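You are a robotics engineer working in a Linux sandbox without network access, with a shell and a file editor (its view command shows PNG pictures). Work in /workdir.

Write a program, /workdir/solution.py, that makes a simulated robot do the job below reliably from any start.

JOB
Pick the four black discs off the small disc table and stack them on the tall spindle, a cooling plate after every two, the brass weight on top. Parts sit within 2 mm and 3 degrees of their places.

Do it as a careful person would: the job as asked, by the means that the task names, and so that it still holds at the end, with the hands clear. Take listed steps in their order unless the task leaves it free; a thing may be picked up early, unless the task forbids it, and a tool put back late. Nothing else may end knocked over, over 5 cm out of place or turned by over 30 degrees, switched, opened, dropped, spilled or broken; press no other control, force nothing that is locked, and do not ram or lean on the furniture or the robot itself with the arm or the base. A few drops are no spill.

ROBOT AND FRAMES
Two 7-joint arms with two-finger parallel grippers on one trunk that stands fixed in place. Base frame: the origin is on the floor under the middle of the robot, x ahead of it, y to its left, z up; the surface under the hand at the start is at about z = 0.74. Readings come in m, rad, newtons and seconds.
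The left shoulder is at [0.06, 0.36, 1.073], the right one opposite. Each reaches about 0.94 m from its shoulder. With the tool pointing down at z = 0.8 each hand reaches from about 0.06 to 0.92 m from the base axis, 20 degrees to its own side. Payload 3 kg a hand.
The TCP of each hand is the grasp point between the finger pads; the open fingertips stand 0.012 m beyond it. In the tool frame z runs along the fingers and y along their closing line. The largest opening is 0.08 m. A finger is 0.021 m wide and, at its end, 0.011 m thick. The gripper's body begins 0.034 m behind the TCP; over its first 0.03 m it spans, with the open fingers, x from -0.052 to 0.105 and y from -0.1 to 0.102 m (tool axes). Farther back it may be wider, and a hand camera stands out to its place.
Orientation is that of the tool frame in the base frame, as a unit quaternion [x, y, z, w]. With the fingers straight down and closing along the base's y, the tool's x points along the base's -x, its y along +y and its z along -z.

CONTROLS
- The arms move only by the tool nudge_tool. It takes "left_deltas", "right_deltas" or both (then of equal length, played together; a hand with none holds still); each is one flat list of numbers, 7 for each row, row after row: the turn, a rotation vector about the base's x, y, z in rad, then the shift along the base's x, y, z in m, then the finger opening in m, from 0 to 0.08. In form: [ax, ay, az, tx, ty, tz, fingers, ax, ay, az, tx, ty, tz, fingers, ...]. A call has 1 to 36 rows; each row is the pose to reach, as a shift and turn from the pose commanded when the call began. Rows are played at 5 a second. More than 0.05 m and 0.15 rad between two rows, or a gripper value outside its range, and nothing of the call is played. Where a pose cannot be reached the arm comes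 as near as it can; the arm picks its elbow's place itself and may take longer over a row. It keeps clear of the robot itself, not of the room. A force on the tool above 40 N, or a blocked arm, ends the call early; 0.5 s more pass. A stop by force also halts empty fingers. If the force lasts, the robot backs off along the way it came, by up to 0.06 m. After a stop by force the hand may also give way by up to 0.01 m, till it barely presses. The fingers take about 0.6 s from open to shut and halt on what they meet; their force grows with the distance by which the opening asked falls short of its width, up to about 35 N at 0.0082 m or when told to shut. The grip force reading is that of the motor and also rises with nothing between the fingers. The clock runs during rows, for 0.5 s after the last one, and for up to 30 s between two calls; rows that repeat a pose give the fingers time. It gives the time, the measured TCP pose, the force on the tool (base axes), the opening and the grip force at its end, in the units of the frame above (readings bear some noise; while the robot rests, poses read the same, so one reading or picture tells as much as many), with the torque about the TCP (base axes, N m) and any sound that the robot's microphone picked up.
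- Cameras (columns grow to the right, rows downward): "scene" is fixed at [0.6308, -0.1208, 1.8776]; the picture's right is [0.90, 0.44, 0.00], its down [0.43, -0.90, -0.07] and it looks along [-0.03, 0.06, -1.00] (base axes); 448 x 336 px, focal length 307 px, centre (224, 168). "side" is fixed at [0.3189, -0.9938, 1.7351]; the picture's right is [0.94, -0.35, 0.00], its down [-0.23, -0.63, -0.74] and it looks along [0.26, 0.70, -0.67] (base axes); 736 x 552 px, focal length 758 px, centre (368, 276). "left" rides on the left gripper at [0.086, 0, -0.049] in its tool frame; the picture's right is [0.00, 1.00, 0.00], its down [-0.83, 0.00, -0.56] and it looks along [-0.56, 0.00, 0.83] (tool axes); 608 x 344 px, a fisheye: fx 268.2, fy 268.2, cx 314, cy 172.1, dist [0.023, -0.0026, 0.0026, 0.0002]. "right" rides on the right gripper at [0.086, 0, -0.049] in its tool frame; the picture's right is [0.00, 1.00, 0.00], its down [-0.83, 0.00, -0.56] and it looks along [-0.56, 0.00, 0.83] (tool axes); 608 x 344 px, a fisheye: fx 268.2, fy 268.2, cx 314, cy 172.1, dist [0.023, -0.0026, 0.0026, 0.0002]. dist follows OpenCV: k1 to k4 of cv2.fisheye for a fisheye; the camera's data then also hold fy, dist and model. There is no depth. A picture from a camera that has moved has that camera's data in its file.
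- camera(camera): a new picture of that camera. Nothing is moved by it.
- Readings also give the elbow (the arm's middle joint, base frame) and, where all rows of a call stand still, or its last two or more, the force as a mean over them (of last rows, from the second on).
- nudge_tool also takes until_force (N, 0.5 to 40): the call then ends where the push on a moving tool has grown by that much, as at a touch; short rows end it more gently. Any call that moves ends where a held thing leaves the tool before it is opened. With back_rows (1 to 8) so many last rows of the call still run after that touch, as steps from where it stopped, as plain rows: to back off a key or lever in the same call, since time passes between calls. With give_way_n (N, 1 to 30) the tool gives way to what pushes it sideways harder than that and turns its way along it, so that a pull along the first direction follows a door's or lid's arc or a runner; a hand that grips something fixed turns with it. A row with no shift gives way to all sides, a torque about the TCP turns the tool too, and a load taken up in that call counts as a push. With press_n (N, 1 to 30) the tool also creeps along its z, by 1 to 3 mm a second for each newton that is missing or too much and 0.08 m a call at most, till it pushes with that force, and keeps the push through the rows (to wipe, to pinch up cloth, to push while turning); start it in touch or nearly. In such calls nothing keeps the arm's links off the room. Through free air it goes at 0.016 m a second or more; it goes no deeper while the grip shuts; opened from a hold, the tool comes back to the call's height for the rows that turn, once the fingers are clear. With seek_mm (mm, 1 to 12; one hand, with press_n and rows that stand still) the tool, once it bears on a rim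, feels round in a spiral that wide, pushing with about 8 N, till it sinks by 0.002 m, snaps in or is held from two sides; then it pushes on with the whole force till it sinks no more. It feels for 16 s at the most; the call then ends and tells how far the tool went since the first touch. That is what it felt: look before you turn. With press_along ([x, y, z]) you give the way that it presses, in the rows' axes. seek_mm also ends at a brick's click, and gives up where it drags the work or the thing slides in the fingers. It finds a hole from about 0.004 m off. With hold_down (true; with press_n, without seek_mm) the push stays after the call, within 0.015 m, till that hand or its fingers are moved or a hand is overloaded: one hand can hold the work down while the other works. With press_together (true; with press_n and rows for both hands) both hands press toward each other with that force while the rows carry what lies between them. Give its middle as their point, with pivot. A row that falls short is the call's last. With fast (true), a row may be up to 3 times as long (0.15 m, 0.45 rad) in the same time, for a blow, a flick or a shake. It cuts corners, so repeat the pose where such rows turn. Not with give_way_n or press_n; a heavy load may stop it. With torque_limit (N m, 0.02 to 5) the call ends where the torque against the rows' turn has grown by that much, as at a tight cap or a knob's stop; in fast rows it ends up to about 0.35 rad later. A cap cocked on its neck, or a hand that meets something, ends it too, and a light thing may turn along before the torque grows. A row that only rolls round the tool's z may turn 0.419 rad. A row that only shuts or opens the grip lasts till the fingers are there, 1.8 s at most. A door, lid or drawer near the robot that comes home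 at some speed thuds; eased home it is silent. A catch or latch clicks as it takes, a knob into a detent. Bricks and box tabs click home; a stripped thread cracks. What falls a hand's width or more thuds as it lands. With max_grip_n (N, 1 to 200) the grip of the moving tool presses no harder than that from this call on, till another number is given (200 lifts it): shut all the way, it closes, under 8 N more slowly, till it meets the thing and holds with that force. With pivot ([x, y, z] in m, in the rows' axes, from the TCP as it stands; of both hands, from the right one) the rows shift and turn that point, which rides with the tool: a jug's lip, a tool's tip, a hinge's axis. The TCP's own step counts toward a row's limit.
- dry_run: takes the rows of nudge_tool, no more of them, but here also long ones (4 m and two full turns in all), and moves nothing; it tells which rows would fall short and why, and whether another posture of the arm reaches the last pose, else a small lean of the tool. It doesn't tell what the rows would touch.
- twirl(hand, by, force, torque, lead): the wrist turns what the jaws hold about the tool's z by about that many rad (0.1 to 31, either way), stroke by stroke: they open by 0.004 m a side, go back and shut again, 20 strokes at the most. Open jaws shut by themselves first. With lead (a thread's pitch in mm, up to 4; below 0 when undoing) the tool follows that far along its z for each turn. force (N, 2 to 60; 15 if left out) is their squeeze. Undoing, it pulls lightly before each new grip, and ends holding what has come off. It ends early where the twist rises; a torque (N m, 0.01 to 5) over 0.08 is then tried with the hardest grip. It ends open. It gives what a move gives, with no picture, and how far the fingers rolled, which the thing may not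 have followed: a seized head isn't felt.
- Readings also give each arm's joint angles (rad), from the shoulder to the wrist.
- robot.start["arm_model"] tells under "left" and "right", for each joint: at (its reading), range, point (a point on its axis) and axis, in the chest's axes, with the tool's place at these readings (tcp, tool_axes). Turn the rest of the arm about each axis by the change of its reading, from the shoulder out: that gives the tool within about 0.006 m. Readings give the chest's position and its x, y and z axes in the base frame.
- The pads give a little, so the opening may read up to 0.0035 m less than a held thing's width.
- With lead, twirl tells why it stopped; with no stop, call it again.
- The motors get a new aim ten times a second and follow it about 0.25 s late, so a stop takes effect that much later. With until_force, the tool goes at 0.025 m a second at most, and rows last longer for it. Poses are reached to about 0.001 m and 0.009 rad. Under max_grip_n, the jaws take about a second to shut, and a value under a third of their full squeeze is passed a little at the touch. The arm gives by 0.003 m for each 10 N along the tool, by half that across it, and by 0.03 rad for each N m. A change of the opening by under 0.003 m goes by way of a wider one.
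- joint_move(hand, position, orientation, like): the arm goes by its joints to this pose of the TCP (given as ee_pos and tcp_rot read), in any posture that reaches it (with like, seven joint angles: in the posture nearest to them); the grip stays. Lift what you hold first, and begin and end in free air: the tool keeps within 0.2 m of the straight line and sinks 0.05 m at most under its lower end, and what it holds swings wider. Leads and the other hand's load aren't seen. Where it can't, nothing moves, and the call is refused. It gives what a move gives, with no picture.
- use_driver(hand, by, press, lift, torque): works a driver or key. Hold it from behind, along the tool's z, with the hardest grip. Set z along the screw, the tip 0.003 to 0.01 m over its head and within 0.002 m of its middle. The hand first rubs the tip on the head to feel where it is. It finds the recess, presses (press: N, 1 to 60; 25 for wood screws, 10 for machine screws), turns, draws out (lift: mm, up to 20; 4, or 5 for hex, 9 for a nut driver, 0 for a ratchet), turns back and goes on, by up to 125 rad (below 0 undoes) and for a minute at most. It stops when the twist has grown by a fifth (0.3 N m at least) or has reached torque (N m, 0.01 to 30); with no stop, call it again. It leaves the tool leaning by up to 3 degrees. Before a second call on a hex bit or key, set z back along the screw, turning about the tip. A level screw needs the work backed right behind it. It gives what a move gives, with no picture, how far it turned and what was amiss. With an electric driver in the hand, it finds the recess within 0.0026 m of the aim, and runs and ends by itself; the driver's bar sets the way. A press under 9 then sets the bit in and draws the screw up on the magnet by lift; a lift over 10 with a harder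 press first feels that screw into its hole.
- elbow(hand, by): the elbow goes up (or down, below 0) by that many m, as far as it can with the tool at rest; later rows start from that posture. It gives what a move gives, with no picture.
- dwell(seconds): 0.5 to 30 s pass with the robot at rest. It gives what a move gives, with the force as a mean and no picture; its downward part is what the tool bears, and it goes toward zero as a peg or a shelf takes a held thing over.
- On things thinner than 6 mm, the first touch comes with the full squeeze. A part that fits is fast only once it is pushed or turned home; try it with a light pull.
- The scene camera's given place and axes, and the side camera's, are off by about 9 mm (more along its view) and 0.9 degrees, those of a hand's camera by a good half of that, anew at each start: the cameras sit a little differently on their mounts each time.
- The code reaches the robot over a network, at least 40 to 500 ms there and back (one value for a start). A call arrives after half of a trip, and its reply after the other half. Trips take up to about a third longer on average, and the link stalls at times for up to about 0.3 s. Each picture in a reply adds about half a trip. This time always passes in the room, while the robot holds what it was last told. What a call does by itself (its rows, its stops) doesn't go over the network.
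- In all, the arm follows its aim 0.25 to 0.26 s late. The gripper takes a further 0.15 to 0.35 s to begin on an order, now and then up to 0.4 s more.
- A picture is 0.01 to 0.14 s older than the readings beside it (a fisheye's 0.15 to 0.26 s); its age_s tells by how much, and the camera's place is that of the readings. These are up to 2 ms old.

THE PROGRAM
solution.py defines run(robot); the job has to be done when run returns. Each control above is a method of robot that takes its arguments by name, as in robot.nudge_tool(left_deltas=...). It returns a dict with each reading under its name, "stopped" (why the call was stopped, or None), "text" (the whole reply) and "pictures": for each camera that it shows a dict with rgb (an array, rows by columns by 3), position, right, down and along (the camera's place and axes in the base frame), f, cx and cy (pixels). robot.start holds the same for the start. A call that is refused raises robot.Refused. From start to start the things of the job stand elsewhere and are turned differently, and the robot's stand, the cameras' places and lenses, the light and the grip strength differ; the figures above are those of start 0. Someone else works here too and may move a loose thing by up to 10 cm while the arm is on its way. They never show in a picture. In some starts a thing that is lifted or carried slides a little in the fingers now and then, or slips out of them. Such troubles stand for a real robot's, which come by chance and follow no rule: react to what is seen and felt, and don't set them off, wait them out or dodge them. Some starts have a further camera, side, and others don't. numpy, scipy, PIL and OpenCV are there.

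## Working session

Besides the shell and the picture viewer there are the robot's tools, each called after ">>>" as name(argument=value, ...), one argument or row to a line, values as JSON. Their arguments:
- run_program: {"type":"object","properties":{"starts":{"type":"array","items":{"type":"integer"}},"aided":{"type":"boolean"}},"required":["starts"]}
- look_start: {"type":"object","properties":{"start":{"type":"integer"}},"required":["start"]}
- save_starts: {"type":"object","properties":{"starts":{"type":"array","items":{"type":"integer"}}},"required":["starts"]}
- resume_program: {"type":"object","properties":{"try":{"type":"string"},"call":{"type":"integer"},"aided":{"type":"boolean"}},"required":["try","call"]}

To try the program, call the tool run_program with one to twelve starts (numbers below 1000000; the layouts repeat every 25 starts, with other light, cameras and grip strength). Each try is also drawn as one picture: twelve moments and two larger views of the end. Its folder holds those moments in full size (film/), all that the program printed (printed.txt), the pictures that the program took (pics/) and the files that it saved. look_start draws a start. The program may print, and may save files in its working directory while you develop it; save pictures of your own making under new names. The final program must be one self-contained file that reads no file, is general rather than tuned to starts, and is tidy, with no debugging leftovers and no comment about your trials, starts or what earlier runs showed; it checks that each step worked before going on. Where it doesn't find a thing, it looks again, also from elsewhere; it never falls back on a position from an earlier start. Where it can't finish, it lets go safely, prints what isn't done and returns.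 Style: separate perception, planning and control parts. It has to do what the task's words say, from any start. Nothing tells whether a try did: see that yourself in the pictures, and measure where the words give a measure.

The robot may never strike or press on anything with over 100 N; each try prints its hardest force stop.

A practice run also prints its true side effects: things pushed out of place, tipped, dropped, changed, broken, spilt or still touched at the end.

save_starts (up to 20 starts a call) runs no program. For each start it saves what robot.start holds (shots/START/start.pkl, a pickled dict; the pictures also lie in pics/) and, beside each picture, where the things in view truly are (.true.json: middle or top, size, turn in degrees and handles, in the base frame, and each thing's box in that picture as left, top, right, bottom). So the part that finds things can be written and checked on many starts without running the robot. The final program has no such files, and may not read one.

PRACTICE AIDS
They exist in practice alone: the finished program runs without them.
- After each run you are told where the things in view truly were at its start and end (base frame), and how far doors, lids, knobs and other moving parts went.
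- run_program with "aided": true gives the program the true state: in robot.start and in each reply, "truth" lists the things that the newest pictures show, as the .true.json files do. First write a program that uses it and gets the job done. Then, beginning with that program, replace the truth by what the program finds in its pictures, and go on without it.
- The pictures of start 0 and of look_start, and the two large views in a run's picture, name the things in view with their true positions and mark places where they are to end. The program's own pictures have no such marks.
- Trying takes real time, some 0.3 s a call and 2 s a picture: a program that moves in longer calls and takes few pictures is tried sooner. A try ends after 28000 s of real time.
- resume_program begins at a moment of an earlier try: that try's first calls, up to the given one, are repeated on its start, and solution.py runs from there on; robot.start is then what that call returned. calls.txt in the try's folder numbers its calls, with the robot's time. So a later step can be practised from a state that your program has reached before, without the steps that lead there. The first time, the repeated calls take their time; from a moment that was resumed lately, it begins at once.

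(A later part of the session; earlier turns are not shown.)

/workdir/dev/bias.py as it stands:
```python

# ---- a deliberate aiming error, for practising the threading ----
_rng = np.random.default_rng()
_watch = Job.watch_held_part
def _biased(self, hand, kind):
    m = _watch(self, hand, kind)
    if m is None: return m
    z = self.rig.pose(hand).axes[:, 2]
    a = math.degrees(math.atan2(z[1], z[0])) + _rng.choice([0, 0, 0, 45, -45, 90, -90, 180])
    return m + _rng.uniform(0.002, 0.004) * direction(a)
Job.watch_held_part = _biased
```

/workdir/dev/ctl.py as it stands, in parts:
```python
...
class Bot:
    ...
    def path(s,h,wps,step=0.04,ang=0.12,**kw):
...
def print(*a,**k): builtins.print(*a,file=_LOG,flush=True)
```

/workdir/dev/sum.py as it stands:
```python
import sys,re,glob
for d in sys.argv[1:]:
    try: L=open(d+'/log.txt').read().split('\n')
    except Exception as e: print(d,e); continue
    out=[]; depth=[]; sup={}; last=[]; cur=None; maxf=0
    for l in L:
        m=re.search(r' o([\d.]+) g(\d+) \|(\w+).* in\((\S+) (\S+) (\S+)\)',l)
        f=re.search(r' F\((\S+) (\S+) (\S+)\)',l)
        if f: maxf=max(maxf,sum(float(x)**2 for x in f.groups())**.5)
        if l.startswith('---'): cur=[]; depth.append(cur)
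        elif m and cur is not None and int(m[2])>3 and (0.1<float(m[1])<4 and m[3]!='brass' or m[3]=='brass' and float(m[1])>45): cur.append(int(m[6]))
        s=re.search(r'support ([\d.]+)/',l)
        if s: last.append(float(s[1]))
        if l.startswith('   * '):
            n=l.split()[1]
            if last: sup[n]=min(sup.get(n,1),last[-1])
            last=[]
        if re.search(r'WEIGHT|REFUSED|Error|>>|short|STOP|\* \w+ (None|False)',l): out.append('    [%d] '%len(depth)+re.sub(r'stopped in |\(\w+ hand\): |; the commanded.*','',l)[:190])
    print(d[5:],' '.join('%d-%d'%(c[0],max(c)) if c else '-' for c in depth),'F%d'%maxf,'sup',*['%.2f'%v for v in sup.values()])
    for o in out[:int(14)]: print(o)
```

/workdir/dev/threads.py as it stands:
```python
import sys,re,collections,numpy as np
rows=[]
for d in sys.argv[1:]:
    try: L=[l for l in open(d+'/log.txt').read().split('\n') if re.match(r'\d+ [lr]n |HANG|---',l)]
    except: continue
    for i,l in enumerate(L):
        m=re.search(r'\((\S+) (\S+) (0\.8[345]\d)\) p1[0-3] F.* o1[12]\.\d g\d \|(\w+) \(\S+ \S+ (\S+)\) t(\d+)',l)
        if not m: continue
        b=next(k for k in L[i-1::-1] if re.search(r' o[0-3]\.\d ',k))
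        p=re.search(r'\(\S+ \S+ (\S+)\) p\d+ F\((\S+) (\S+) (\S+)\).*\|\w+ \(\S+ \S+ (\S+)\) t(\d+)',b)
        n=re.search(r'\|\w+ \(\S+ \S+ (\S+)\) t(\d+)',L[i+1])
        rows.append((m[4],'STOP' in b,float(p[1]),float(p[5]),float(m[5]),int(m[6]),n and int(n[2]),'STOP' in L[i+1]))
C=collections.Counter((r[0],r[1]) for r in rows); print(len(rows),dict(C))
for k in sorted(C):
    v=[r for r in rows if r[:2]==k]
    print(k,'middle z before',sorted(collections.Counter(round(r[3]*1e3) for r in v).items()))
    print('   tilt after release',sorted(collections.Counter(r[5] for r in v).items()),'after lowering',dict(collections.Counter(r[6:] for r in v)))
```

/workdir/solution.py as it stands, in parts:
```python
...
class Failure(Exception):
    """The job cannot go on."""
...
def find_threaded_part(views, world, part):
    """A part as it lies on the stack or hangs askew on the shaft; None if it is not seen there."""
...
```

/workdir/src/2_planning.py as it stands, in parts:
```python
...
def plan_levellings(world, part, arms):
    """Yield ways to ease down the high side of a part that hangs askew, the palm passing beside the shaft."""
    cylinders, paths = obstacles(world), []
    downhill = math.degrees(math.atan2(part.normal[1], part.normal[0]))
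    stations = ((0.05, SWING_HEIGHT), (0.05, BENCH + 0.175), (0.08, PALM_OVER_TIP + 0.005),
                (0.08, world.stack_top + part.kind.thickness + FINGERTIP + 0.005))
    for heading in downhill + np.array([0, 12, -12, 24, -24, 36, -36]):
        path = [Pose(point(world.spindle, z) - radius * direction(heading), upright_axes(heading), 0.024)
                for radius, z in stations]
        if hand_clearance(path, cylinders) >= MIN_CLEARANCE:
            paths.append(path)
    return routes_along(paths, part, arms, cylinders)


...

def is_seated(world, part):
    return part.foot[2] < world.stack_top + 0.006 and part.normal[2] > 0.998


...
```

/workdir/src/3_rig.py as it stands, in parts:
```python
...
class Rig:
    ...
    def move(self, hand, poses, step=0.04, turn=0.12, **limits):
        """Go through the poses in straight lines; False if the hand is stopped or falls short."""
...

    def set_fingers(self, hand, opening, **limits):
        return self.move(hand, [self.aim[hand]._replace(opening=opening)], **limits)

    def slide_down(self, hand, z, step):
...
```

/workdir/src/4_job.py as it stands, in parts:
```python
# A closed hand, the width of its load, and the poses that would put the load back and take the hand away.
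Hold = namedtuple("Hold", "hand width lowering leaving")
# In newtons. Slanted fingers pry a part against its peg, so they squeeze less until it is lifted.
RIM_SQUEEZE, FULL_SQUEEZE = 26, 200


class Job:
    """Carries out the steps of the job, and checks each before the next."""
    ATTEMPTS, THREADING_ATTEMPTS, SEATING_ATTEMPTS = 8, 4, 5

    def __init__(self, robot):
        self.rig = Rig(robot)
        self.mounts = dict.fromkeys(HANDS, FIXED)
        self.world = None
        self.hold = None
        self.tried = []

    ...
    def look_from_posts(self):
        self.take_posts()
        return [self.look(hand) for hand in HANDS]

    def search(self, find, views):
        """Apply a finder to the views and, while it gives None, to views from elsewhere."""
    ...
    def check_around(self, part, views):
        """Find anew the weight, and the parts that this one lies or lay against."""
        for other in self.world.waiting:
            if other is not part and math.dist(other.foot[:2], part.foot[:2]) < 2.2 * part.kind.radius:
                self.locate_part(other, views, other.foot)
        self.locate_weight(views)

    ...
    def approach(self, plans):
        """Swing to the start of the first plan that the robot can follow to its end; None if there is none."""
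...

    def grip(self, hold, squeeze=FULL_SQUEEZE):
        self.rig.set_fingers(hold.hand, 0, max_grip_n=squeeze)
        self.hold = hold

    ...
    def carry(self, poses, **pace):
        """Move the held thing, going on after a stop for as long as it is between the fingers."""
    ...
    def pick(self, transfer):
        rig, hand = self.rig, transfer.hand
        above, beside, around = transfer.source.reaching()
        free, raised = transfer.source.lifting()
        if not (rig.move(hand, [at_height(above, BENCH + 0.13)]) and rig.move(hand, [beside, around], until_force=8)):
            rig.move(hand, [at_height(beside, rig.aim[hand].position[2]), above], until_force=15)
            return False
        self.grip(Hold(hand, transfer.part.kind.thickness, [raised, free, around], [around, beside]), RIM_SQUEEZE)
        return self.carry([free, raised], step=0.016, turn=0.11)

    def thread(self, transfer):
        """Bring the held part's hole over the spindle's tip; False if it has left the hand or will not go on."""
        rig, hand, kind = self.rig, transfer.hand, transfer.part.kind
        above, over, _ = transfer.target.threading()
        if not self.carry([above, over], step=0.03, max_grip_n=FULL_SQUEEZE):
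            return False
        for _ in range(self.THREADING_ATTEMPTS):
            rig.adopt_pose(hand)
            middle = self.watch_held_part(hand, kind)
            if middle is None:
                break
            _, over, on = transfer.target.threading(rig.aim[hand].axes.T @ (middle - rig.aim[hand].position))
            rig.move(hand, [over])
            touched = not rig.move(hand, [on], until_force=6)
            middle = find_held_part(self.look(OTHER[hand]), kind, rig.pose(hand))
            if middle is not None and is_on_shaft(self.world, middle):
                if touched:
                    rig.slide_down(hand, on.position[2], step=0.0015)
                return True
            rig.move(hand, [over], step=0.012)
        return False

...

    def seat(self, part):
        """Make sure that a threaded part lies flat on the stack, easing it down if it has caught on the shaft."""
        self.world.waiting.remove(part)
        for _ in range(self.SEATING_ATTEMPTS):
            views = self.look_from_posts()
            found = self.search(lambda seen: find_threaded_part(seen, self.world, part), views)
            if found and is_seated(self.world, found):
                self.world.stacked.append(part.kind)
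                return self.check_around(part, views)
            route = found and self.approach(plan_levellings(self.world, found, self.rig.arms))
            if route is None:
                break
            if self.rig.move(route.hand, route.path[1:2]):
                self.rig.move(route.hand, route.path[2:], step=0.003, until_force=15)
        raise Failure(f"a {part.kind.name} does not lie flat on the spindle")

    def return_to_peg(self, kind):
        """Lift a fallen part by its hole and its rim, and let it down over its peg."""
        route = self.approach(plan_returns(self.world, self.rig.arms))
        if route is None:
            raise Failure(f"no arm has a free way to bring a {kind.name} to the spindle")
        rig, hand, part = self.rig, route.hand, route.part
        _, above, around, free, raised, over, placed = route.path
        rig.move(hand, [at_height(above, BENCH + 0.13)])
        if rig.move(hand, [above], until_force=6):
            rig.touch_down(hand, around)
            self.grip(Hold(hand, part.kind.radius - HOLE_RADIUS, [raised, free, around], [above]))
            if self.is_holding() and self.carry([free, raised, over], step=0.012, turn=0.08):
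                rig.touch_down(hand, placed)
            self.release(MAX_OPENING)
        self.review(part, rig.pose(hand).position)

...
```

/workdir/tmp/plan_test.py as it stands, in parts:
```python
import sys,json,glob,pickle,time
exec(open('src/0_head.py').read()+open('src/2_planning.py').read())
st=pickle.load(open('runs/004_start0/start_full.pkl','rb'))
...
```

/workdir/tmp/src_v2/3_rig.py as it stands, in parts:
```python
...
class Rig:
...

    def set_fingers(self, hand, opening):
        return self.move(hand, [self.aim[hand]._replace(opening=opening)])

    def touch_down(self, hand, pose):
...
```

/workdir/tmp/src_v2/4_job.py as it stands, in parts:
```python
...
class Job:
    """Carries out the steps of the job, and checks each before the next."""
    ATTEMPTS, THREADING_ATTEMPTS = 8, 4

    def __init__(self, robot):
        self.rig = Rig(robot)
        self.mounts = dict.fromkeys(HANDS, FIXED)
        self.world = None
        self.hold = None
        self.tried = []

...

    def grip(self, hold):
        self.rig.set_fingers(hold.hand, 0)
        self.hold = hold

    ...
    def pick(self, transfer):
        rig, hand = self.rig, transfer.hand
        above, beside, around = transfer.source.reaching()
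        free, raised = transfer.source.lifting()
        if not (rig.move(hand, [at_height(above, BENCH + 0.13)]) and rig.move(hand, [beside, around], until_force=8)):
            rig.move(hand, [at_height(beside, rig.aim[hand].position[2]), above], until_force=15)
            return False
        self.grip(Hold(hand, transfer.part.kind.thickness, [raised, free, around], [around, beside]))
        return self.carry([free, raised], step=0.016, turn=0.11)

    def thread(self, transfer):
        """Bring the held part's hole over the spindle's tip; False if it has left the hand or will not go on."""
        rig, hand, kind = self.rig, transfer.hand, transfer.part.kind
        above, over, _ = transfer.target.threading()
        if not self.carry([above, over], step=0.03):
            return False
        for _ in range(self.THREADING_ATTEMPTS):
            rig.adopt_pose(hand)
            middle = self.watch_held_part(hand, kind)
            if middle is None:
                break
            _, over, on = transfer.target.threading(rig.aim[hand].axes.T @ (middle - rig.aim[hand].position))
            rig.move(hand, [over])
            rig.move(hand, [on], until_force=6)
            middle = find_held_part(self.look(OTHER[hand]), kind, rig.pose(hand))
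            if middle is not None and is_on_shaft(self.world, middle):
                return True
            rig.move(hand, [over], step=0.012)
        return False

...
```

```bash
cd /workdir && python3 - <<'EOF'
def sub(path, new, old):
    s=open(path).read(); assert s.count(old)==1,(path,old,s.count(old)); open(path,'w').write(s.replace(old,new))
sub('src/3_rig.py','''    def set_fingers(self, hand, opening):
        return self.move(hand, [self.aim[hand]._replace(opening=opening)])
''','''    def set_fingers(self, hand, opening, **limits):
        return self.move(hand, [self.aim[hand]._replace(opening=opening)], **limits)
''')
sub('src/4_job.py','''    def grip(self, hold):
        self.rig.set_fingers(hold.hand, 0)
''','''    def grip(self, hold, squeeze=FULL_SQUEEZE):
        self.rig.set_fingers(hold.hand, 0, max_grip_n=squeeze)
''')
sub('src/4_job.py','''[raised, free, around], [around, beside]))''','''[raised, free, around], [around, beside]), RIM_SQUEEZE)''')
sub('src/4_job.py','''self.carry([above, over], step=0.03)''','''self.carry([above, over], step=0.03, max_grip_n=FULL_SQUEEZE)''')
sub('src/4_job.py','''Hold = namedtuple("Hold", "hand width lowering leaving")
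''','''Hold = namedtuple("Hold", "hand width lowering leaving")
# In newtons. Slanted fingers pry a part against its peg, so they squeeze less until it is lifted.
RIM_SQUEEZE, FULL_SQUEEZE = 26, 200
''')
EOF
python3 dev/threads.py runs/051*; grep -A12 -E '^--- brass' runs/051_start80/log.txt | grep -v -E 'cam |  fit' | cut -c1-150 | head -30; dev/build.sh dev/harness.py dev/spy_run.py dev/bias.py
```

```text
14 {('black', False): 10, ('small', False): 4}
('black', False) middle z before [(823, 1), (824, 1), (825, 1), (826, 2), (827, 2), (828, 1), (830, 2)]
   tilt after release [(11, 3), (12, 5), (13, 1), (15, 1)] after lowering {(0, False): 10}
('small', False) middle z before [(823, 1), (824, 1), (825, 1), (827, 1)]
   tilt after release [(10, 1), (11, 2), (13, 1)] after lowering {(0, False): 4}
--- brass weight right [ 0.7347 -0.3574  0.768 ] [ 0.  0. -1.] [-1.  0. -0.]
132 rn t266 (0.735 -0.357 0.882) p90 F(0 -0 1) o71.6 g0 |brass (0.736 -0.356 0.757) t0 in(-1 1 125)
   * refind_weight [ 0.734 -0.355  0.74 ] 0.1s
134 rn t272 (0.735 -0.355 0.768) p90 F(0 -0 0) o71.6 g0 |brass (0.697 -0.290 0.757) t0 in(38 65 12)
   WEIGHT MOVED [ 0.736 -0.356  0.757] [ 0.697 -0.29   0.757]
135 rn t273 (0.735 -0.355 0.768) p90 F(-0 0 -0) o0.1 g28 |brass (0.697 -0.290 0.757) t0 in(38 65 12)
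136 rn t275 (0.735 -0.355 0.768) p90 F(1 -0 0) o71.6 g0 |brass (0.697 -0.290 0.757) t0 in(38 65 12)
137 rn t286 (0.734 -0.355 1.030) p90 F(0 -0 0) o71.6 g0
138 rj t289 (0.575 -0.335 1.147) p79 F(-0 0 -1) o71.6 g0
--
--- brass weight right [ 0.6948 -0.2905  0.768 ] [ 0.  0. -1.] [-1.  0. -0.]
143 rn t295 (0.694 -0.291 0.881) p90 F(1 1 0) o71.6 g0 |brass (0.697 -0.290 0.757) t0 in(-4 1 124)
   * refind_weight [ 0.6949 -0.289   0.74  ] 0.2s
145 rn t301 (0.696 -0.288 0.768) p90 F(-0 1 -1) o71.6 g0 |brass (0.697 -0.290 0.757) t0 in(-2 -2 11)
146 rn t303 (0.695 -0.289 0.768) p90 F(-1 -1 1) o53.8 g40 |brass (0.696 -0.289 0.757) t0 in(-1 -0 11)
147 rn t304 (0.696 -0.289 0.771) p90 F(-0 0 -5) o53.8 g40 |brass (0.696 -0.289 0.760) t0 in(-0 -0 11)
148 rn t307 (0.694 -0.288 0.896) p90 F(0 -0 -5) o53.8 g40 |brass (0.696 -0.289 0.885) t0 in(-2 -1 11)
   * find_held_weight [ 0.6939 -0.288   0.8706] 0.9s
150 rn t311 (0.628 -0.043 0.898) p90 F(-2 0 -5) o53.8 g40 |brass (0.629 -0.044 0.886) t0 in(-1 -1 12)
```

>>> run_program(
  starts=[83,84,85,86,87,88],
  aided=true,
)

```text
start 83: the program ran to its end; ended at 318 s after 143 calls; force stops 0; side effects: none; picture: runs/052_start83/film.png
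truly, at the start (base frame, m): black disc middle [0.529, 0.284, 0.813], turned -90.0 degrees; black disc middle [0.529, 0.077, 0.813], turned -90.0 degrees; small cooling plate middle [0.736, -0.13, 0.813], turned -90.0 degrees; black disc middle [0.736, 0.284, 0.813], turned -90.0 degrees; black disc middle [0.736, 0.077, 0.813], turned -90.0 degrees; small cooling plate middle [0.736, -0.34, 0.813], turned -90.0 degrees; brass ring weight middle [0.609, -0.05, 0.757], turned 150.0 degrees
truly, at the end (base frame, m): black disc middle [0.528, -0.145, 0.776], turned -110.0 degrees; black disc middle [0.528, -0.145, 0.775], turned -109.0 degrees; small cooling plate middle [0.528, -0.145, 0.784], turned -74.0 degrees; black disc middle [0.528, -0.145, 0.781], turned -86.0 degrees; black disc middle [0.528, -0.145, 0.782], turned -84.0 degrees; small cooling plate middle [0.528, -0.145, 0.778], turned -64.0 degrees; brass ring weight middle [0.528, -0.145, 0.803], turned 153.0 degrees
Done: four discs, two cooling plates and the brass weight are on the spindle.

start 84: the program ran to its end; ended at 312 s after 144 calls; force stops 0; side effects: none; picture: runs/052_start84/film.png
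truly, at the start (base frame, m): black disc middle [0.529, 0.334, 0.813], turned -90.0 degrees; black disc middle [0.529, 0.127, 0.813], turned -90.0 degrees; small cooling plate middle [0.736, -0.08, 0.813], turned -90.0 degrees; black disc middle [0.736, 0.334, 0.813], turned -90.0 degrees; black disc middle [0.736, 0.127, 0.813], turned -90.0 degrees; small cooling plate middle [0.736, -0.29, 0.813], turned -90.0 degrees; brass ring weight middle [0.599, -0.335, 0.757], turned 172.0 degrees
truly, at the end (base frame, m): black disc middle [0.528, -0.095, 0.776], turned -87.0 degrees; black disc middle [0.528, -0.095, 0.775], turned -108.0 degrees; small cooling plate middle [0.528, -0.095, 0.784], turned -64.0 degrees; black disc middle [0.528, -0.095, 0.781], turned -98.0 degrees; black disc middle [0.528, -0.095, 0.782], turned -116.0 degrees; small cooling plate middle [0.528, -0.095, 0.778], turned -63.0 degrees; brass ring weight middle [0.528, -0.095, 0.803], turned 171.0 degrees
Done: four discs, two cooling plates and the brass weight are on the spindle.

start 85: the program ran to its end; ended at 286 s after 141 calls; force stops 0; side effects: none; picture: runs/052_start85/film.png
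truly, at the start (base frame, m): black disc middle [0.529, 0.233, 0.813], turned -90.0 degrees; black disc middle [0.529, 0.026, 0.813], turned -90.0 degrees; small cooling plate middle [0.736, -0.18, 0.813], turned -90.0 degrees; black disc middle [0.736, 0.233, 0.813], turned -90.0 degrees; black disc middle [0.736, 0.026, 0.813], turned -90.0 degrees; small cooling plate middle [0.736, -0.39, 0.813], turned -90.0 degrees; brass ring weight middle [0.568, -0.465, 0.757], turned -60.0 degrees
truly, at the end (base frame, m): black disc middle [0.528, -0.195, 0.776], turned -114.0 degrees; black disc middle [0.528, -0.195, 0.775], turned -109.0 degrees; small cooling plate middle [0.528, -0.195, 0.784], turned -76.0 degrees; black disc middle [0.528, -0.195, 0.781], turned -87.0 degrees; black disc middle [0.528, -0.195, 0.782], turned -117.0 degrees; small cooling plate middle [0.528, -0.195, 0.778], turned -63.0 degrees; brass ring weight middle [0.528, -0.196, 0.803], turned -59.0 degrees
Done: four discs, two cooling plates and the brass weight are on the spindle.

start 86: the program ran to its end; ended at 316 s after 142 calls; force stops 0; side effects: none; picture: runs/052_start86/film.png
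truly, at the start (base frame, m): black disc middle [0.579, 0.284, 0.813], turned -90.0 degrees; black disc middle [0.579, 0.077, 0.813], turned -90.0 degrees; small cooling plate middle [0.786, -0.13, 0.813], turned -90.0 degrees; black disc middle [0.786, 0.284, 0.813], turned -90.0 degrees; black disc middle [0.786, 0.077, 0.813], turned -90.0 degrees; small cooling plate middle [0.786, -0.34, 0.813], turned -90.0 degrees; brass ring weight middle [0.687, -0.349, 0.757], turned 51.0 degrees
truly, at the end (base frame, m): black disc middle [0.578, -0.145, 0.776], turned -110.0 degrees; black disc middle [0.578, -0.144, 0.775], turned -107.0 degrees; small cooling plate middle [0.578, -0.145, 0.784], turned -63.0 degrees; black disc middle [0.578, -0.145, 0.781], turned -90.0 degrees; black disc middle [0.578, -0.145, 0.782], turned -113.0 degrees; small cooling plate middle [0.578, -0.145, 0.778], turned -65.0 degrees; brass ring weight middle [0.578, -0.144, 0.803], turned 53.0 degrees
Done: four discs, two cooling plates and the brass weight are on the spindle.

start 87: the program ran to its end; ended at 321 s after 143 calls; force stops 0; side effects: none; picture: runs/052_start87/film.png
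truly, at the start (base frame, m): black disc middle [0.629, 0.384, 0.813], turned -90.0 degrees; black disc middle [0.629, 0.177, 0.813], turned -90.0 degrees; small cooling plate middle [0.836, -0.03, 0.813], turned -90.0 degrees; black disc middle [0.836, 0.384, 0.813], turned -90.0 degrees; black disc middle [0.836, 0.177, 0.813], turned -90.0 degrees; small cooling plate middle [0.836, -0.24, 0.813], turned -90.0 degrees; brass ring weight middle [0.646, -0.328, 0.757], turned 86.0 degrees
truly, at the end (base frame, m): black disc middle [0.628, -0.045, 0.776], turned -100.0 degrees; black disc middle [0.628, -0.045, 0.775], turned -107.0 degrees; small cooling plate middle [0.628, -0.044, 0.784], turned -75.0 degrees; black disc middle [0.628, -0.045, 0.781], turned -88.0 degrees; black disc middle [0.628, -0.045, 0.782], turned -113.0 degrees; small cooling plate middle [0.628, -0.045, 0.778], turned -78.0 degrees; brass ring weight middle [0.628, -0.045, 0.803], turned 85.0 degrees
Done: four discs, two cooling plates and the brass weight are on the spindle.

start 88: the program ran to its end; ended at 327 s after 143 calls; force stops 0; side effects: none; picture: runs/052_start88/film.png
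truly, at the start (base frame, m): black disc middle [0.529, 0.334, 0.813], turned -90.0 degrees; black disc middle [0.529, 0.127, 0.813], turned -90.0 degrees; small cooling plate middle [0.736, -0.08, 0.813], turned -90.0 degrees; black disc middle [0.736, 0.334, 0.813], turned -90.0 degrees; black disc middle [0.736, 0.127, 0.813], turned -90.0 degrees; small cooling plate middle [0.736, -0.29, 0.813], turned -90.0 degrees; brass ring weight middle [0.663, -0.186, 0.757], turned 155.0 degrees
truly, at the end (base frame, m): black disc middle [0.528, -0.095, 0.776], turned -87.0 degrees; black disc middle [0.528, -0.095, 0.775], turned -109.0 degrees; small cooling plate middle [0.528, -0.095, 0.784], turned -81.0 degrees; black disc middle [0.528, -0.095, 0.781], turned -99.0 degrees; black disc middle [0.528, -0.095, 0.782], turned -115.0 degrees; small cooling plate middle [0.528, -0.094, 0.778], turned -64.0 degrees; brass ring weight middle [0.528, -0.094, 0.803], turned 155.0 degrees
Done: four discs, two cooling plates and the brass weight are on the spindle.
```

```bash
cd /workdir && sed -i 's/p1\[0-3\] F/p(?:[5-9]|1[0-3]) F/' dev/threads.py && python3 dev/threads.py runs/051* runs/052*; python3 dev/sum.py runs/052* | grep -v 'changed by as' | cut -c1-200; for d in runs/052*; do grep find_threaded $d/log.txt | python3 -c "
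import sys,re,math
for l in sys.stdin:
    v=[float(x) for x in re.findall(r'-?\d+\.\d*',l)]
    print('%.4f/%.1f'%(v[2],math.degrees(math.atan(math.hypot(v[3],v[4])))),end=' ')
print()"; done
```

```text
60 {('black', False): 40, ('small', False): 20}
('black', False) middle z before [(823, 1), (824, 3), (825, 2), (826, 4), (827, 5), (828, 6), (829, 2), (830, 6), (831, 5), (832, 4), (833, 1), (834, 1)]
   tilt after release [(11, 5), (12, 13), (13, 12), (15, 6), (16, 2), (17, 1), (18, 1)] after lowering {(0, False): 40}
('small', False) middle z before [(823, 1), (824, 1), (825, 2), (826, 2), (827, 6), (828, 4), (831, 2), (832, 1), (834, 1)]
   tilt after release [(10, 4), (11, 12), (12, 1), (13, 3)] after lowering {(0, False): 20}
052_start83 58-58 64-65 71-71 64-64 58-61 61-62 10-13 F13 sup 0.75 0.72 0.79 0.79 0.70
    [3] 60 rn t129 (0.704 -0.389 0.845) p25 F(-1 2 8) o4.6 g24 |small (0.739 -0.334 0.822) t20 in(-0 6 69) STOP row 4 the held thing left the tool
052_start84 63-71 59-60 64-68 57-57 53-55 69-72 12-13 F18 sup 0.78 0.76 0.85 0.89 0.85
    [6] 114 rn t246 (0.709 -0.131 0.849) p24 F(-1 2 10) o3.1 g34 |small (0.738 -0.074 0.823) t22 in(2 2 69) STOP row 4 the held thing left the tool
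052_start85 59-60 57-59 65-65 57-57 57-57 66-66 10-11 F20 sup 0.79 0.86 0.83 0.90 0.69
052_start86 57-57 65-65 66-66 57-58 66-66 68-68 10-10 F18 sup 0.79 0.81 0.88 0.91 0.76
    [2] 41 ln t84 (0.530 0.257 0.848) p24 F(3 2 7) o1.4 g36 |black (0.583 0.286 0.823) t23 in(-1 2 65) STOP row 4 the held thing left the tool
052_start87 63-64 70-75 66-66 56-61 57-57 64-66 9-10 F15 sup 0.78 0.76 0.85 0.85 0.88
    [2] 42 ln t86 (0.595 0.432 0.851) p24 F(1 -3 4) o1.0 g28 |black (0.632 0.380 0.823) t23 in(2 -1 70) STOP row 4 the held thing left the tool
052_start88 63-63 60-60 57-59 62-63 60-61 76-76 11-12 F22 sup 0.76 0.67 0.86 0.86 0.85
    [6] 113 rn t260 (0.692 -0.041 0.847) p34 F(4 -3 9) o8.2 g36 |small (0.744 -0.088 0.820) t21 in(-4 17 73) STOP row 5 the held thing left the tool
0.7730/0.7 0.7743/0.2 0.7778/0.3 0.7782/1.1 0.7790/0.4 0.7844/0.1 
0.7722/0.3 0.7742/0.1 0.7779/0.2 0.7777/0.4 0.7799/0.2 0.7832/0.2 
0.7711/0.2 0.7739/0.2 0.7765/0.2 0.7782/0.2 0.7802/0.1 0.7834/0.1 
0.7722/0.3 0.7741/0.2 0.7772/0.1 0.7799/0.8 0.7798/0.5 0.7834/0.2 
0.7734/0.5 0.7745/0.7 0.7783/0.1 0.7778/0.4 0.7804/0.3 0.7841/0.2 
0.7730/0.5 0.7747/0.2 0.7776/0.2 0.7790/1.1 0.7807/0.2 0.7840/0.4 
```

```bash
cd /workdir && python3 - <<'EOF'
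s=open('src/4_job.py').read()
a=s.index('    def seat(self'); b=s.index('    def return_to_peg(')
s=s[:a]+'''    def seat(self, part):
        """Make sure that a threaded part lies flat on the stack, and count it as stacked."""
        self.world.waiting.remove(part)
        for _ in range(self.THREADING_ATTEMPTS):
            views = self.look_from_posts()
            found = self.search(lambda seen: find_threaded_part(seen, self.world, part), views)
            if found is None:
                raise Failure(f"a {part.kind.name} was not found on the spindle")
            if is_seated(self.world, found):
                self.world.stacked.append(part.kind)
                return self.check_around(part, views)
            self.level(found)
        raise Failure(f"a {part.kind.name} does not lie flat on the spindle")

    def level(self, part):
        """Ease down the high side of a part that has caught askew on the shaft."""
        route = self.approach(plan_levellings(self.world, part, self.rig.arms))
        if route and self.rig.move(route.hand, route.path[1:2]):
            self.rig.move(route.hand, route.path[2:], step=0.003, until_force=15)

'''+s[b:]
s=s.replace("ATTEMPTS, THREADING_ATTEMPTS, SEATING_ATTEMPTS = 8, 4, 5","ATTEMPTS, THREADING_ATTEMPTS = 8, 4")
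open('src/4_job.py','w').write(s)
s=open('src/2_planning.py').read()
s=s.replace('"""Yield ways to ease down the high side of a part that hangs askew, the palm passing beside the shaft."""','"""Ways to bring the fingertips down on the high side of a part on the shaft, with the palm beside the tip."""')
s=s.replace('''def is_seated(world, part):
''','''def is_seated(world, part):
    """Whether a part on the spindle lies level, and as low as those stacked before it allow."""
''')
open('src/2_planning.py','w').write(s)
EOF
dev/build.sh && python3 dev/unused.py && diff tmp/clean_v2.py solution.py; cp solution.py tmp/clean_v3.py; rm -rf tmp/src_v3; cp -r src tmp/src_v3
```

```text
unused []
long [] lines 1424 blank runs 0
122c122,123
< THREADED = np.array([0.002, 0.002, 0.002, 0.01, 0.01, 0])
---
> SEATED = np.array([0.002, 0.002, 0.002, 0.01, 0.01, 0])
> ASKEW = np.array([0.002, 0.002, 0.01, 0.1, 0.1, 0])
470,472c471,480
< def find_seated_part(views, world, kind):
<     """A part that lies flat on those stacked before it; None if it does not."""
<     return best_fit(views, [flat_body(kind, point(world.spindle, world.stack_top), THREADED)], 0.7)
---
> def find_threaded_part(views, world, part):
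>     """A part as it lies on the stack or hangs askew on the shaft; None if it is not seen there."""
>     guesses = [flat_body(part.kind, point(world.spindle, world.stack_top), SEATED)]
>     for tilt in range(10, 46, 6):
>         for azimuth, z in itertools.product(np.linspace(0, 360, tilt, endpoint=False),
>                                             np.arange(BENCH + TIP_HEIGHT - 0.01, world.stack_top + 0.015, -0.006)):
>             axes = rotation_by(math.radians(tilt) * direction(azimuth))
>             guesses.append(flat_body(part.kind, point(world.spindle, z), ASKEW, axes))
>     found = best_fit(views, guesses, 0.7)
>     return replace(part, foot=found.foot, normal=found.axes[:, 2]) if found else None
480a489
> PALM_OVER_TIP = BENCH + TIP_HEIGHT - PALM + 0.002
882a892,900
> def routes_along(paths, part, arms, cylinders):
>     """Yield the routes by which the arms can follow these paths to a part, the nearer arm's first."""
>     for hand, path in itertools.product(nearest_first(arms, part.foot[:2]), paths):
>         for posture in [arms[hand].upright_posture(path[0]), *arms[hand].postures(path[0])]:
>             if posture is not None and kinematics_margin(arms[hand], path, posture, cylinders):
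>                 yield Route(hand, posture, path, part)
>                 break
> 
> 
887,891c905,919
<         for hand, path in itertools.product(nearest_first(arms, part.foot[:2]), return_paths(part, cylinders)):
<             for posture in [arms[hand].upright_posture(path[0]), *arms[hand].postures(path[0])]:
<                 if posture is not None and kinematics_margin(arms[hand], path, posture, cylinders):
<                     yield Route(hand, posture, path, part)
<                     break
---
>         yield from routes_along(return_paths(part, cylinders), part, arms, cylinders)
> 
> 
> def plan_levellings(world, part, arms):
>     """Ways to bring the fingertips down on the high side of a part on the shaft, with the palm beside the tip."""
>     cylinders, paths = obstacles(world), []
>     downhill = math.degrees(math.atan2(part.normal[1], part.normal[0]))
>     stations = ((0.05, SWING_HEIGHT), (0.05, BENCH + 0.175), (0.08, PALM_OVER_TIP + 0.005),
>                 (0.08, world.stack_top + part.kind.thickness + FINGERTIP + 0.005))
>     for heading in downhill + np.array([0, 12, -12, 24, -24, 36, -36]):
>         path = [Pose(point(world.spindle, z) - radius * direction(heading), upright_axes(heading), 0.024)
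>                 for radius, z in stations]
>         if hand_clearance(path, cylinders) >= MIN_CLEARANCE:
>             paths.append(path)
>     return routes_along(paths, part, arms, cylinders)
898a927,931
> def is_seated(world, part):
>     """Whether a part on the spindle lies level, and as low as those stacked before it allow."""
>     return part.foot[2] < world.stack_top + 0.006 and part.normal[2] > 0.998
> 
> 
948,949c981
<     palm_over_tip = BENCH + TIP_HEIGHT - PALM + 0.002
<     return [at_height(low, WEIGHT_CARRY_HEIGHT), at_height(low, max(low.position[2], palm_over_tip))]
---
>     return [at_height(low, WEIGHT_CARRY_HEIGHT), at_height(low, max(low.position[2], PALM_OVER_TIP))]
1034a1067,1071
>     def slide_down(self, hand, z, step):
>         """Lower a held ring to a height, giving way sideways so that the spindle centres it."""
>         self.move(hand, [at_height(self.aim[hand], z)], step=step, give_way_n=2)
>         self.adopt_pose(hand)
> 
1235c1272
<                 self.check_seat(transfer.part)
---
>                 self.seat(transfer.part)
1266c1303
<             rig.move(hand, [on], until_force=6)
---
>             touched = not rig.move(hand, [on], until_force=6)
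1268a1306,1307
>                 if touched:
>                     rig.slide_down(hand, on.position[2], step=0.0015)
1289,1292c1328,1329
<     def check_seat(self, part):
<         views = self.look_from_posts()
<         if self.search(lambda seen: find_seated_part(seen, self.world, part.kind), views) is None:
<             raise Failure(f"a {part.kind.name} does not lie flat on the spindle")
---
>     def seat(self, part):
>         """Make sure that a threaded part lies flat on the stack, and count it as stacked."""
1294,1295c1331,1346
<         self.world.stacked.append(part.kind)
<         self.check_around(part, views)
---
>         for _ in range(self.THREADING_ATTEMPTS):
>             views = self.look_from_posts()
>             found = self.search(lambda seen: find_threaded_part(seen, self.world, part), views)
>             if found is None:
>                 raise Failure(f"a {part.kind.name} was not found on the spindle")
>             if is_seated(self.world, found):
>                 self.world.stacked.append(part.kind)
>                 return self.check_around(part, views)
>             self.level(found)
>         raise Failure(f"a {part.kind.name} does not lie flat on the spindle")
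> 
>     def level(self, part):
>         """Ease down the high side of a part that has caught askew on the shaft."""
>         route = self.approach(plan_levellings(self.world, part, self.rig.arms))
>         if route and self.rig.move(route.hand, route.path[1:2]):
>             self.rig.move(route.hand, route.path[2:], step=0.003, until_force=15)
1357,1358c1408
<             rig.move(hand, [shifted(low, 0.008 * UP)], step=0.004, give_way_n=2)
<             rig.adopt_pose(hand)
---
>             rig.slide_down(hand, low.position[2] + 0.008, step=0.004)
```

>>> run_program(
  starts=[112,113,114,115,116,117,118,119,120,121,122,123],
)

```text
start 112: the program ran to its end; ended at 373 s after 191 calls; force stops 0; side effects: none; picture: runs/053_start112/film.png
truly, at the start (base frame, m): black disc middle [0.629, 0.383, 0.813], turned -90.0 degrees; black disc middle [0.629, 0.176, 0.813], turned -90.0 degrees; small cooling plate middle [0.836, -0.03, 0.813], turned -90.0 degrees; black disc middle [0.836, 0.383, 0.813], turned -90.0 degrees; black disc middle [0.836, 0.176, 0.813], turned -90.0 degrees; small cooling plate middle [0.836, -0.24, 0.813], turned -90.0 degrees; brass ring weight middle [0.646, -0.329, 0.757], turned 86.0 degrees
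truly, at the end (base frame, m): black disc middle [0.628, -0.045, 0.776], turned -99.0 degrees; black disc middle [0.628, -0.045, 0.775], turned -109.0 degrees; small cooling plate middle [0.628, -0.045, 0.784], turned -67.0 degrees; black disc middle [0.628, -0.045, 0.781], turned -91.0 degrees; black disc middle [0.628, -0.045, 0.782], turned -136.0 degrees; small cooling plate middle [0.628, -0.045, 0.778], turned -77.0 degrees; brass ring weight middle [0.628, -0.045, 0.803], turned 85.0 degrees
Done: four discs, two cooling plates and the brass weight are on the spindle.

start 113: the program ran to its end; ended at 264 s after 140 calls; force stops 0; side effects: none; picture: runs/053_start113/film.png
truly, at the start (base frame, m): black disc middle [0.529, 0.333, 0.813], turned -90.0 degrees; black disc middle [0.529, 0.126, 0.813], turned -90.0 degrees; small cooling plate middle [0.736, -0.08, 0.813], turned -90.0 degrees; black disc middle [0.736, 0.333, 0.813], turned -90.0 degrees; black disc middle [0.736, 0.126, 0.813], turned -90.0 degrees; small cooling plate middle [0.736, -0.29, 0.813], turned -90.0 degrees; brass ring weight middle [0.663, -0.186, 0.757], turned 154.0 degrees
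truly, at the end (base frame, m): black disc middle [0.528, -0.095, 0.776], turned -87.0 degrees; black disc middle [0.528, -0.095, 0.775], turned -109.0 degrees; small cooling plate middle [0.528, -0.095, 0.784], turned -80.0 degrees; black disc middle [0.528, -0.095, 0.781], turned -98.0 degrees; black disc middle [0.528, -0.095, 0.782], turned -113.0 degrees; small cooling plate middle [0.528, -0.095, 0.778], turned -64.0 degrees; brass ring weight middle [0.528, -0.095, 0.803], turned 156.0 degrees
Done: four discs, two cooling plates and the brass weight are on the spindle.

start 114: the program ran to its end; ended at 324 s after 139 calls; force stops 0; side effects: none; picture: runs/053_start114/film.png
truly, at the start (base frame, m): black disc middle [0.629, 0.383, 0.813], turned -90.0 degrees; black disc middle [0.629, 0.176, 0.813], turned -90.0 degrees; small cooling plate middle [0.836, -0.03, 0.813], turned -90.0 degrees; black disc middle [0.836, 0.383, 0.813], turned -90.0 degrees; black disc middle [0.836, 0.176, 0.813], turned -90.0 degrees; small cooling plate middle [0.836, -0.24, 0.813], turned -90.0 degrees; brass ring weight middle [0.672, -0.327, 0.757], turned -24.0 degrees
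truly, at the end (base frame, m): black disc middle [0.628, -0.045, 0.776], turned -99.0 degrees; black disc middle [0.628, -0.045, 0.775], turned -106.0 degrees; small cooling plate middle [0.628, -0.045, 0.784], turned -65.0 degrees; black disc middle [0.628, -0.045, 0.781], turned -88.0 degrees; black disc middle [0.628, -0.045, 0.782], turned -115.0 degrees; small cooling plate middle [0.628, -0.045, 0.778], turned -67.0 degrees; brass ring weight middle [0.627, -0.045, 0.803], turned -24.0 degrees
Done: four discs, two cooling plates and the brass weight are on the spindle.

start 115: the program ran to its end; ended at 273 s after 140 calls; force stops 0; side effects: none; picture: runs/053_start115/film.png
truly, at the start (base frame, m): black disc middle [0.529, 0.234, 0.813], turned -90.0 degrees; black disc middle [0.529, 0.027, 0.813], turned -90.0 degrees; small cooling plate middle [0.736, -0.18, 0.813], turned -90.0 degrees; black disc middle [0.736, 0.234, 0.813], turned -90.0 degrees; black disc middle [0.736, 0.027, 0.813], turned -90.0 degrees; small cooling plate middle [0.736, -0.39, 0.813], turned -90.0 degrees; brass ring weight middle [0.597, -0.482, 0.757], turned 48.0 degrees
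truly, at the end (base frame, m): black disc middle [0.528, -0.195, 0.776], turned -114.0 degrees; black disc middle [0.528, -0.195, 0.775], turned -108.0 degrees; small cooling plate middle [0.528, -0.195, 0.784], turned -75.0 degrees; black disc middle [0.528, -0.195, 0.781], turned -86.0 degrees; black disc middle [0.528, -0.195, 0.782], turned -116.0 degrees; small cooling plate middle [0.528, -0.195, 0.778], turned -64.0 degrees; brass ring weight middle [0.528, -0.195, 0.803], turned 52.0 degrees
Done: four discs, two cooling plates and the brass weight are on the spindle.

start 116: the program ran to its end; ended at 291 s after 137 calls; force stops 1, the hardest at 40 N; side effects: none; picture: runs/053_start116/film.png
truly, at the start (base frame, m): black disc middle [0.579, 0.284, 0.813], turned -90.0 degrees; black disc middle [0.579, 0.077, 0.813], turned -90.0 degrees; small cooling plate middle [0.786, -0.13, 0.813], turned -90.0 degrees; black disc middle [0.786, 0.284, 0.813], turned -90.0 degrees; black disc middle [0.786, 0.077, 0.813], turned -90.0 degrees; small cooling plate middle [0.786, -0.34, 0.813], turned -90.0 degrees; brass ring weight middle [0.534, -0.292, 0.757], turned -176.0 degrees
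truly, at the end (base frame, m): black disc middle [0.578, -0.145, 0.776], turned -109.0 degrees; black disc middle [0.578, -0.145, 0.775], turned -109.0 degrees; small cooling plate middle [0.578, -0.145, 0.784], turned -114.0 degrees; black disc middle [0.578, -0.145, 0.781], turned -90.0 degrees; black disc middle [0.579, -0.145, 0.782], turned -114.0 degrees; small cooling plate middle [0.578, -0.145, 0.778], turned -106.0 degrees; brass ring weight middle [0.578, -0.145, 0.803], turned -175.0 degrees
Done: four discs, two cooling plates and the brass weight are on the spindle.

start 117: the program ran to its end; ended at 264 s after 139 calls; force stops 0; side effects: none; picture: runs/053_start117/film.png
truly, at the start (base frame, m): black disc middle [0.529, 0.383, 0.813], turned -90.0 degrees; black disc middle [0.529, 0.176, 0.813], turned -90.0 degrees; small cooling plate middle [0.736, -0.03, 0.813], turned -90.0 degrees; black disc middle [0.736, 0.383, 0.813], turned -90.0 degrees; black disc middle [0.736, 0.176, 0.813], turned -90.0 degrees; small cooling plate middle [0.736, -0.24, 0.813], turned -90.0 degrees; brass ring weight middle [0.616, -0.198, 0.757], turned 168.0 degrees
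truly, at the end (base frame, m): black disc middle [0.528, -0.045, 0.776], turned -87.0 degrees; black disc middle [0.528, -0.045, 0.775], turned -116.0 degrees; small cooling plate middle [0.528, -0.045, 0.784], turned -76.0 degrees; black disc middle [0.528, -0.045, 0.781], turned -88.0 degrees; black disc middle [0.528, -0.045, 0.782], turned -115.0 degrees; small cooling plate middle [0.528, -0.045, 0.778], turned -66.0 degrees; brass ring weight middle [0.528, -0.044, 0.803], turned 168.0 degrees
Done: four discs, two cooling plates and the brass weight are on the spindle.

start 118: the program ran to its end; ended at 265 s after 140 calls; force stops 0; side effects: none; picture: runs/053_start118/film.png
truly, at the start (base frame, m): black disc middle [0.529, 0.333, 0.813], turned -90.0 degrees; black disc middle [0.529, 0.126, 0.813], turned -90.0 degrees; small cooling plate middle [0.736, -0.08, 0.813], turned -90.0 degrees; black disc middle [0.736, 0.333, 0.813], turned -90.0 degrees; black disc middle [0.736, 0.126, 0.813], turned -90.0 degrees; small cooling plate middle [0.736, -0.29, 0.813], turned -90.0 degrees; brass ring weight middle [0.507, -0.325, 0.757], turned -30.0 degrees
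truly, at the end (base frame, m): black disc middle [0.528, -0.095, 0.776], turned -87.0 degrees; black disc middle [0.528, -0.095, 0.775], turned -109.0 degrees; small cooling plate middle [0.528, -0.095, 0.784], turned -86.0 degrees; black disc middle [0.528, -0.095, 0.781], turned -98.0 degrees; black disc middle [0.528, -0.095, 0.782], turned -114.0 degrees; small cooling plate middle [0.528, -0.095, 0.778], turned -86.0 degrees; brass ring weight middle [0.528, -0.095, 0.803], turned -33.0 degrees
Done: four discs, two cooling plates and the brass weight are on the spindle.

start 119: the program ran to its end; ended at 264 s after 139 calls; force stops 0; side effects: none; picture: runs/053_start119/film.png
truly, at the start (base frame, m): black disc middle [0.529, 0.284, 0.813], turned -90.0 degrees; black disc middle [0.529, 0.077, 0.813], turned -90.0 degrees; small cooling plate middle [0.736, -0.13, 0.813], turned -90.0 degrees; black disc middle [0.736, 0.284, 0.813], turned -90.0 degrees; black disc middle [0.736, 0.077, 0.813], turned -90.0 degrees; small cooling plate middle [0.736, -0.34, 0.813], turned -90.0 degrees; brass ring weight middle [0.551, -0.337, 0.757], turned -35.0 degrees
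truly, at the end (base frame, m): black disc middle [0.528, -0.145, 0.776], turned -110.0 degrees; black disc middle [0.528, -0.145, 0.775], turned -108.0 degrees; small cooling plate middle [0.528, -0.145, 0.784], turned -78.0 degrees; black disc middle [0.528, -0.145, 0.781], turned -87.0 degrees; black disc middle [0.528, -0.145, 0.782], turned -115.0 degrees; small cooling plate middle [0.528, -0.145, 0.778], turned -78.0 degrees; brass ring weight middle [0.528, -0.145, 0.803], turned -33.0 degrees
Done: four discs, two cooling plates and the brass weight are on the spindle.

start 120: the program ran to its end; ended at 307 s after 153 calls; force stops 0; side effects: none; picture: runs/053_start120/film.png
truly, at the start (base frame, m): black disc middle [0.529, 0.384, 0.813], turned -90.0 degrees; black disc middle [0.529, 0.177, 0.813], turned -90.0 degrees; small cooling plate middle [0.736, -0.03, 0.813], turned -90.0 degrees; black disc middle [0.736, 0.384, 0.813], turned -90.0 degrees; black disc middle [0.736, 0.177, 0.813], turned -90.0 degrees; small cooling plate middle [0.736, -0.24, 0.813], turned -90.0 degrees; brass ring weight middle [0.503, -0.235, 0.757], turned 106.0 degrees
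truly, at the end (base frame, m): black disc middle [0.528, -0.045, 0.776], turned -90.0 degrees; black disc middle [0.528, -0.045, 0.775], turned -115.0 degrees; small cooling plate middle [0.528, -0.045, 0.784], turned -90.0 degrees; black disc middle [0.528, -0.045, 0.781], turned -91.0 degrees; black disc middle [0.528, -0.045, 0.782], turned -113.0 degrees; small cooling plate middle [0.528, -0.045, 0.778], turned -108.0 degrees; brass ring weight middle [0.528, -0.045, 0.803], turned 92.0 degrees
Done: four discs, two cooling plates and the brass weight are on the spindle.

start 121: the program ran to its end; ended at 263 s after 138 calls; force stops 0; side effects: none; picture: runs/053_start121/film.png
truly, at the start (base frame, m): black disc middle [0.529, 0.333, 0.813], turned -90.0 degrees; black disc middle [0.529, 0.126, 0.813], turned -90.0 degrees; small cooling plate middle [0.736, -0.08, 0.813], turned -90.0 degrees; black disc middle [0.736, 0.333, 0.813], turned -90.0 degrees; black disc middle [0.736, 0.126, 0.813], turned -90.0 degrees; small cooling plate middle [0.736, -0.29, 0.813], turned -90.0 degrees; brass ring weight middle [0.551, -0.261, 0.757], turned 121.0 degrees; leaflet middle [0.964, -0.033, 0.873], turned -94.0 degrees
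truly, at the end (base frame, m): black disc middle [0.528, -0.095, 0.776], turned -87.0 degrees; black disc middle [0.528, -0.095, 0.775], turned -110.0 degrees; small cooling plate middle [0.528, -0.095, 0.784], turned -83.0 degrees; black disc middle [0.528, -0.095, 0.781], turned -97.0 degrees; black disc middle [0.528, -0.095, 0.782], turned -116.0 degrees; small cooling plate middle [0.528, -0.095, 0.778], turned -84.0 degrees; brass ring weight middle [0.528, -0.095, 0.803], turned 124.0 degrees
Done: four discs, two cooling plates and the brass weight are on the spindle.

start 122: the program ran to its end; ended at 306 s after 139 calls; force stops 0; side effects: none; picture: runs/053_start122/film.png
truly, at the start (base frame, m): black disc middle [0.579, 0.384, 0.813], turned -90.0 degrees; black disc middle [0.579, 0.177, 0.813], turned -90.0 degrees; small cooling plate middle [0.786, -0.03, 0.813], turned -90.0 degrees; black disc middle [0.786, 0.384, 0.813], turned -90.0 degrees; black disc middle [0.786, 0.177, 0.813], turned -90.0 degrees; small cooling plate middle [0.786, -0.24, 0.813], turned -90.0 degrees; brass ring weight middle [0.657, -0.233, 0.757], turned -160.0 degrees
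truly, at the end (base frame, m): black disc middle [0.578, -0.045, 0.776], turned -100.0 degrees; black disc middle [0.578, -0.045, 0.775], turned -107.0 degrees; small cooling plate middle [0.578, -0.045, 0.784], turned -64.0 degrees; black disc middle [0.578, -0.045, 0.781], turned -97.0 degrees; black disc middle [0.578, -0.045, 0.782], turned -117.0 degrees; small cooling plate middle [0.578, -0.045, 0.778], turned -67.0 degrees; brass ring weight middle [0.578, -0.044, 0.803], turned -160.0 degrees
Done: four discs, two cooling plates and the brass weight are on the spindle.

start 123: the program ran to its end; ended at 265 s after 140 calls; force stops 0; side effects: none; picture: runs/053_start123/film.png
truly, at the start (base frame, m): black disc middle [0.529, 0.234, 0.813], turned -90.0 degrees; black disc middle [0.529, 0.027, 0.813], turned -90.0 degrees; small cooling plate middle [0.736, -0.18, 0.813], turned -90.0 degrees; black disc middle [0.736, 0.234, 0.813], turned -90.0 degrees; black disc middle [0.736, 0.027, 0.813], turned -90.0 degrees; small cooling plate middle [0.736, -0.39, 0.813], turned -90.0 degrees; brass ring weight middle [0.671, -0.106, 0.757], turned -153.0 degrees
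truly, at the end (base frame, m): black disc middle [0.528, -0.195, 0.776], turned -115.0 degrees; black disc middle [0.528, -0.195, 0.775], turned -106.0 degrees; small cooling plate middle [0.528, -0.195, 0.784], turned -64.0 degrees; black disc middle [0.528, -0.195, 0.781], turned -86.0 degrees; black disc middle [0.528, -0.195, 0.782], turned -116.0 degrees; small cooling plate middle [0.528, -0.195, 0.778], turned -64.0 degrees; brass ring weight middle [0.529, -0.195, 0.803], turned -152.0 degrees
Done: four discs, two cooling plates and the brass weight are on the spindle.
```

```bash
cd /workdir && cat > dev/seq.py <<'EOF'
import sys
for d in sys.argv[1:]:
    out=''
    for l in open(d+'/calls.txt'):
        w=l.split()
        if w[3]=='dry_run': out+='\n  %s@%ss '%(w[0],w[1].split('.')[0])
        else: out+={'nudge_tool':'n','camera':'c','joint_move':'J'}.get(w[3],'?')+('!' if len(w)>4 else '')
    print(d,out)
EOF
python3 dev/seq.py runs/053_start112 runs/053_start116 runs/053_start120; grep -h -E '.{30}' runs/053_start116/calls.txt | head
```

```text
runs/053_start112 JcJcJcJcJcJcJcJcJJJ
  20@31s nnnnncnncnnnJccJ
  37@63s nnnnncnncnnnJccJ
  54@95s nnnnncnncnnnJccJ
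  71@127s nnnnncnncnnnJccJ
  88@162s nnnnncnncncnncncJcnnJJccJcJcJcJcJJ
  123@230s nnnnnnnnnnnJccJ
  139@271s nnnnncnncnnnnJccJ
  157@306s nnnnnncnncnnnnJccJ
  176@339s ncnnnncnnnnnJcc
runs/053_start116 JcJcJcJcJcJcJcJcJJJ
  20@35s nnnnncnncnnnJccJ
  37@71s nnnnncnncnnnJccJ
  54@109s nnnnncnncnnnJccJ
  71@145s nnnnncnncnnnJccJ
  88@184s nnnnncnncnnnJccJ
  105@219s nnnnncnncnnnJccJ
  122@254s ncnnnncnnnnnJcc
runs/053_start120 JcJcJcJcJcJcJcJcJJJ
  20@33s nnnnncnncnnnJccJ
  37@67s nnnnncnncnnnJccJ
  54@101s nnnnncnncnnnJccJ
  71@133s nnnnnncnncnnnnJccJ
  90@173s nnnnncnncnnnnJccJ
  108@208s nnnnncnncnnnJccJ
  125@243s ncnnnnnnJccJ
  138@271s ncnnnncnnnnnJcc
```

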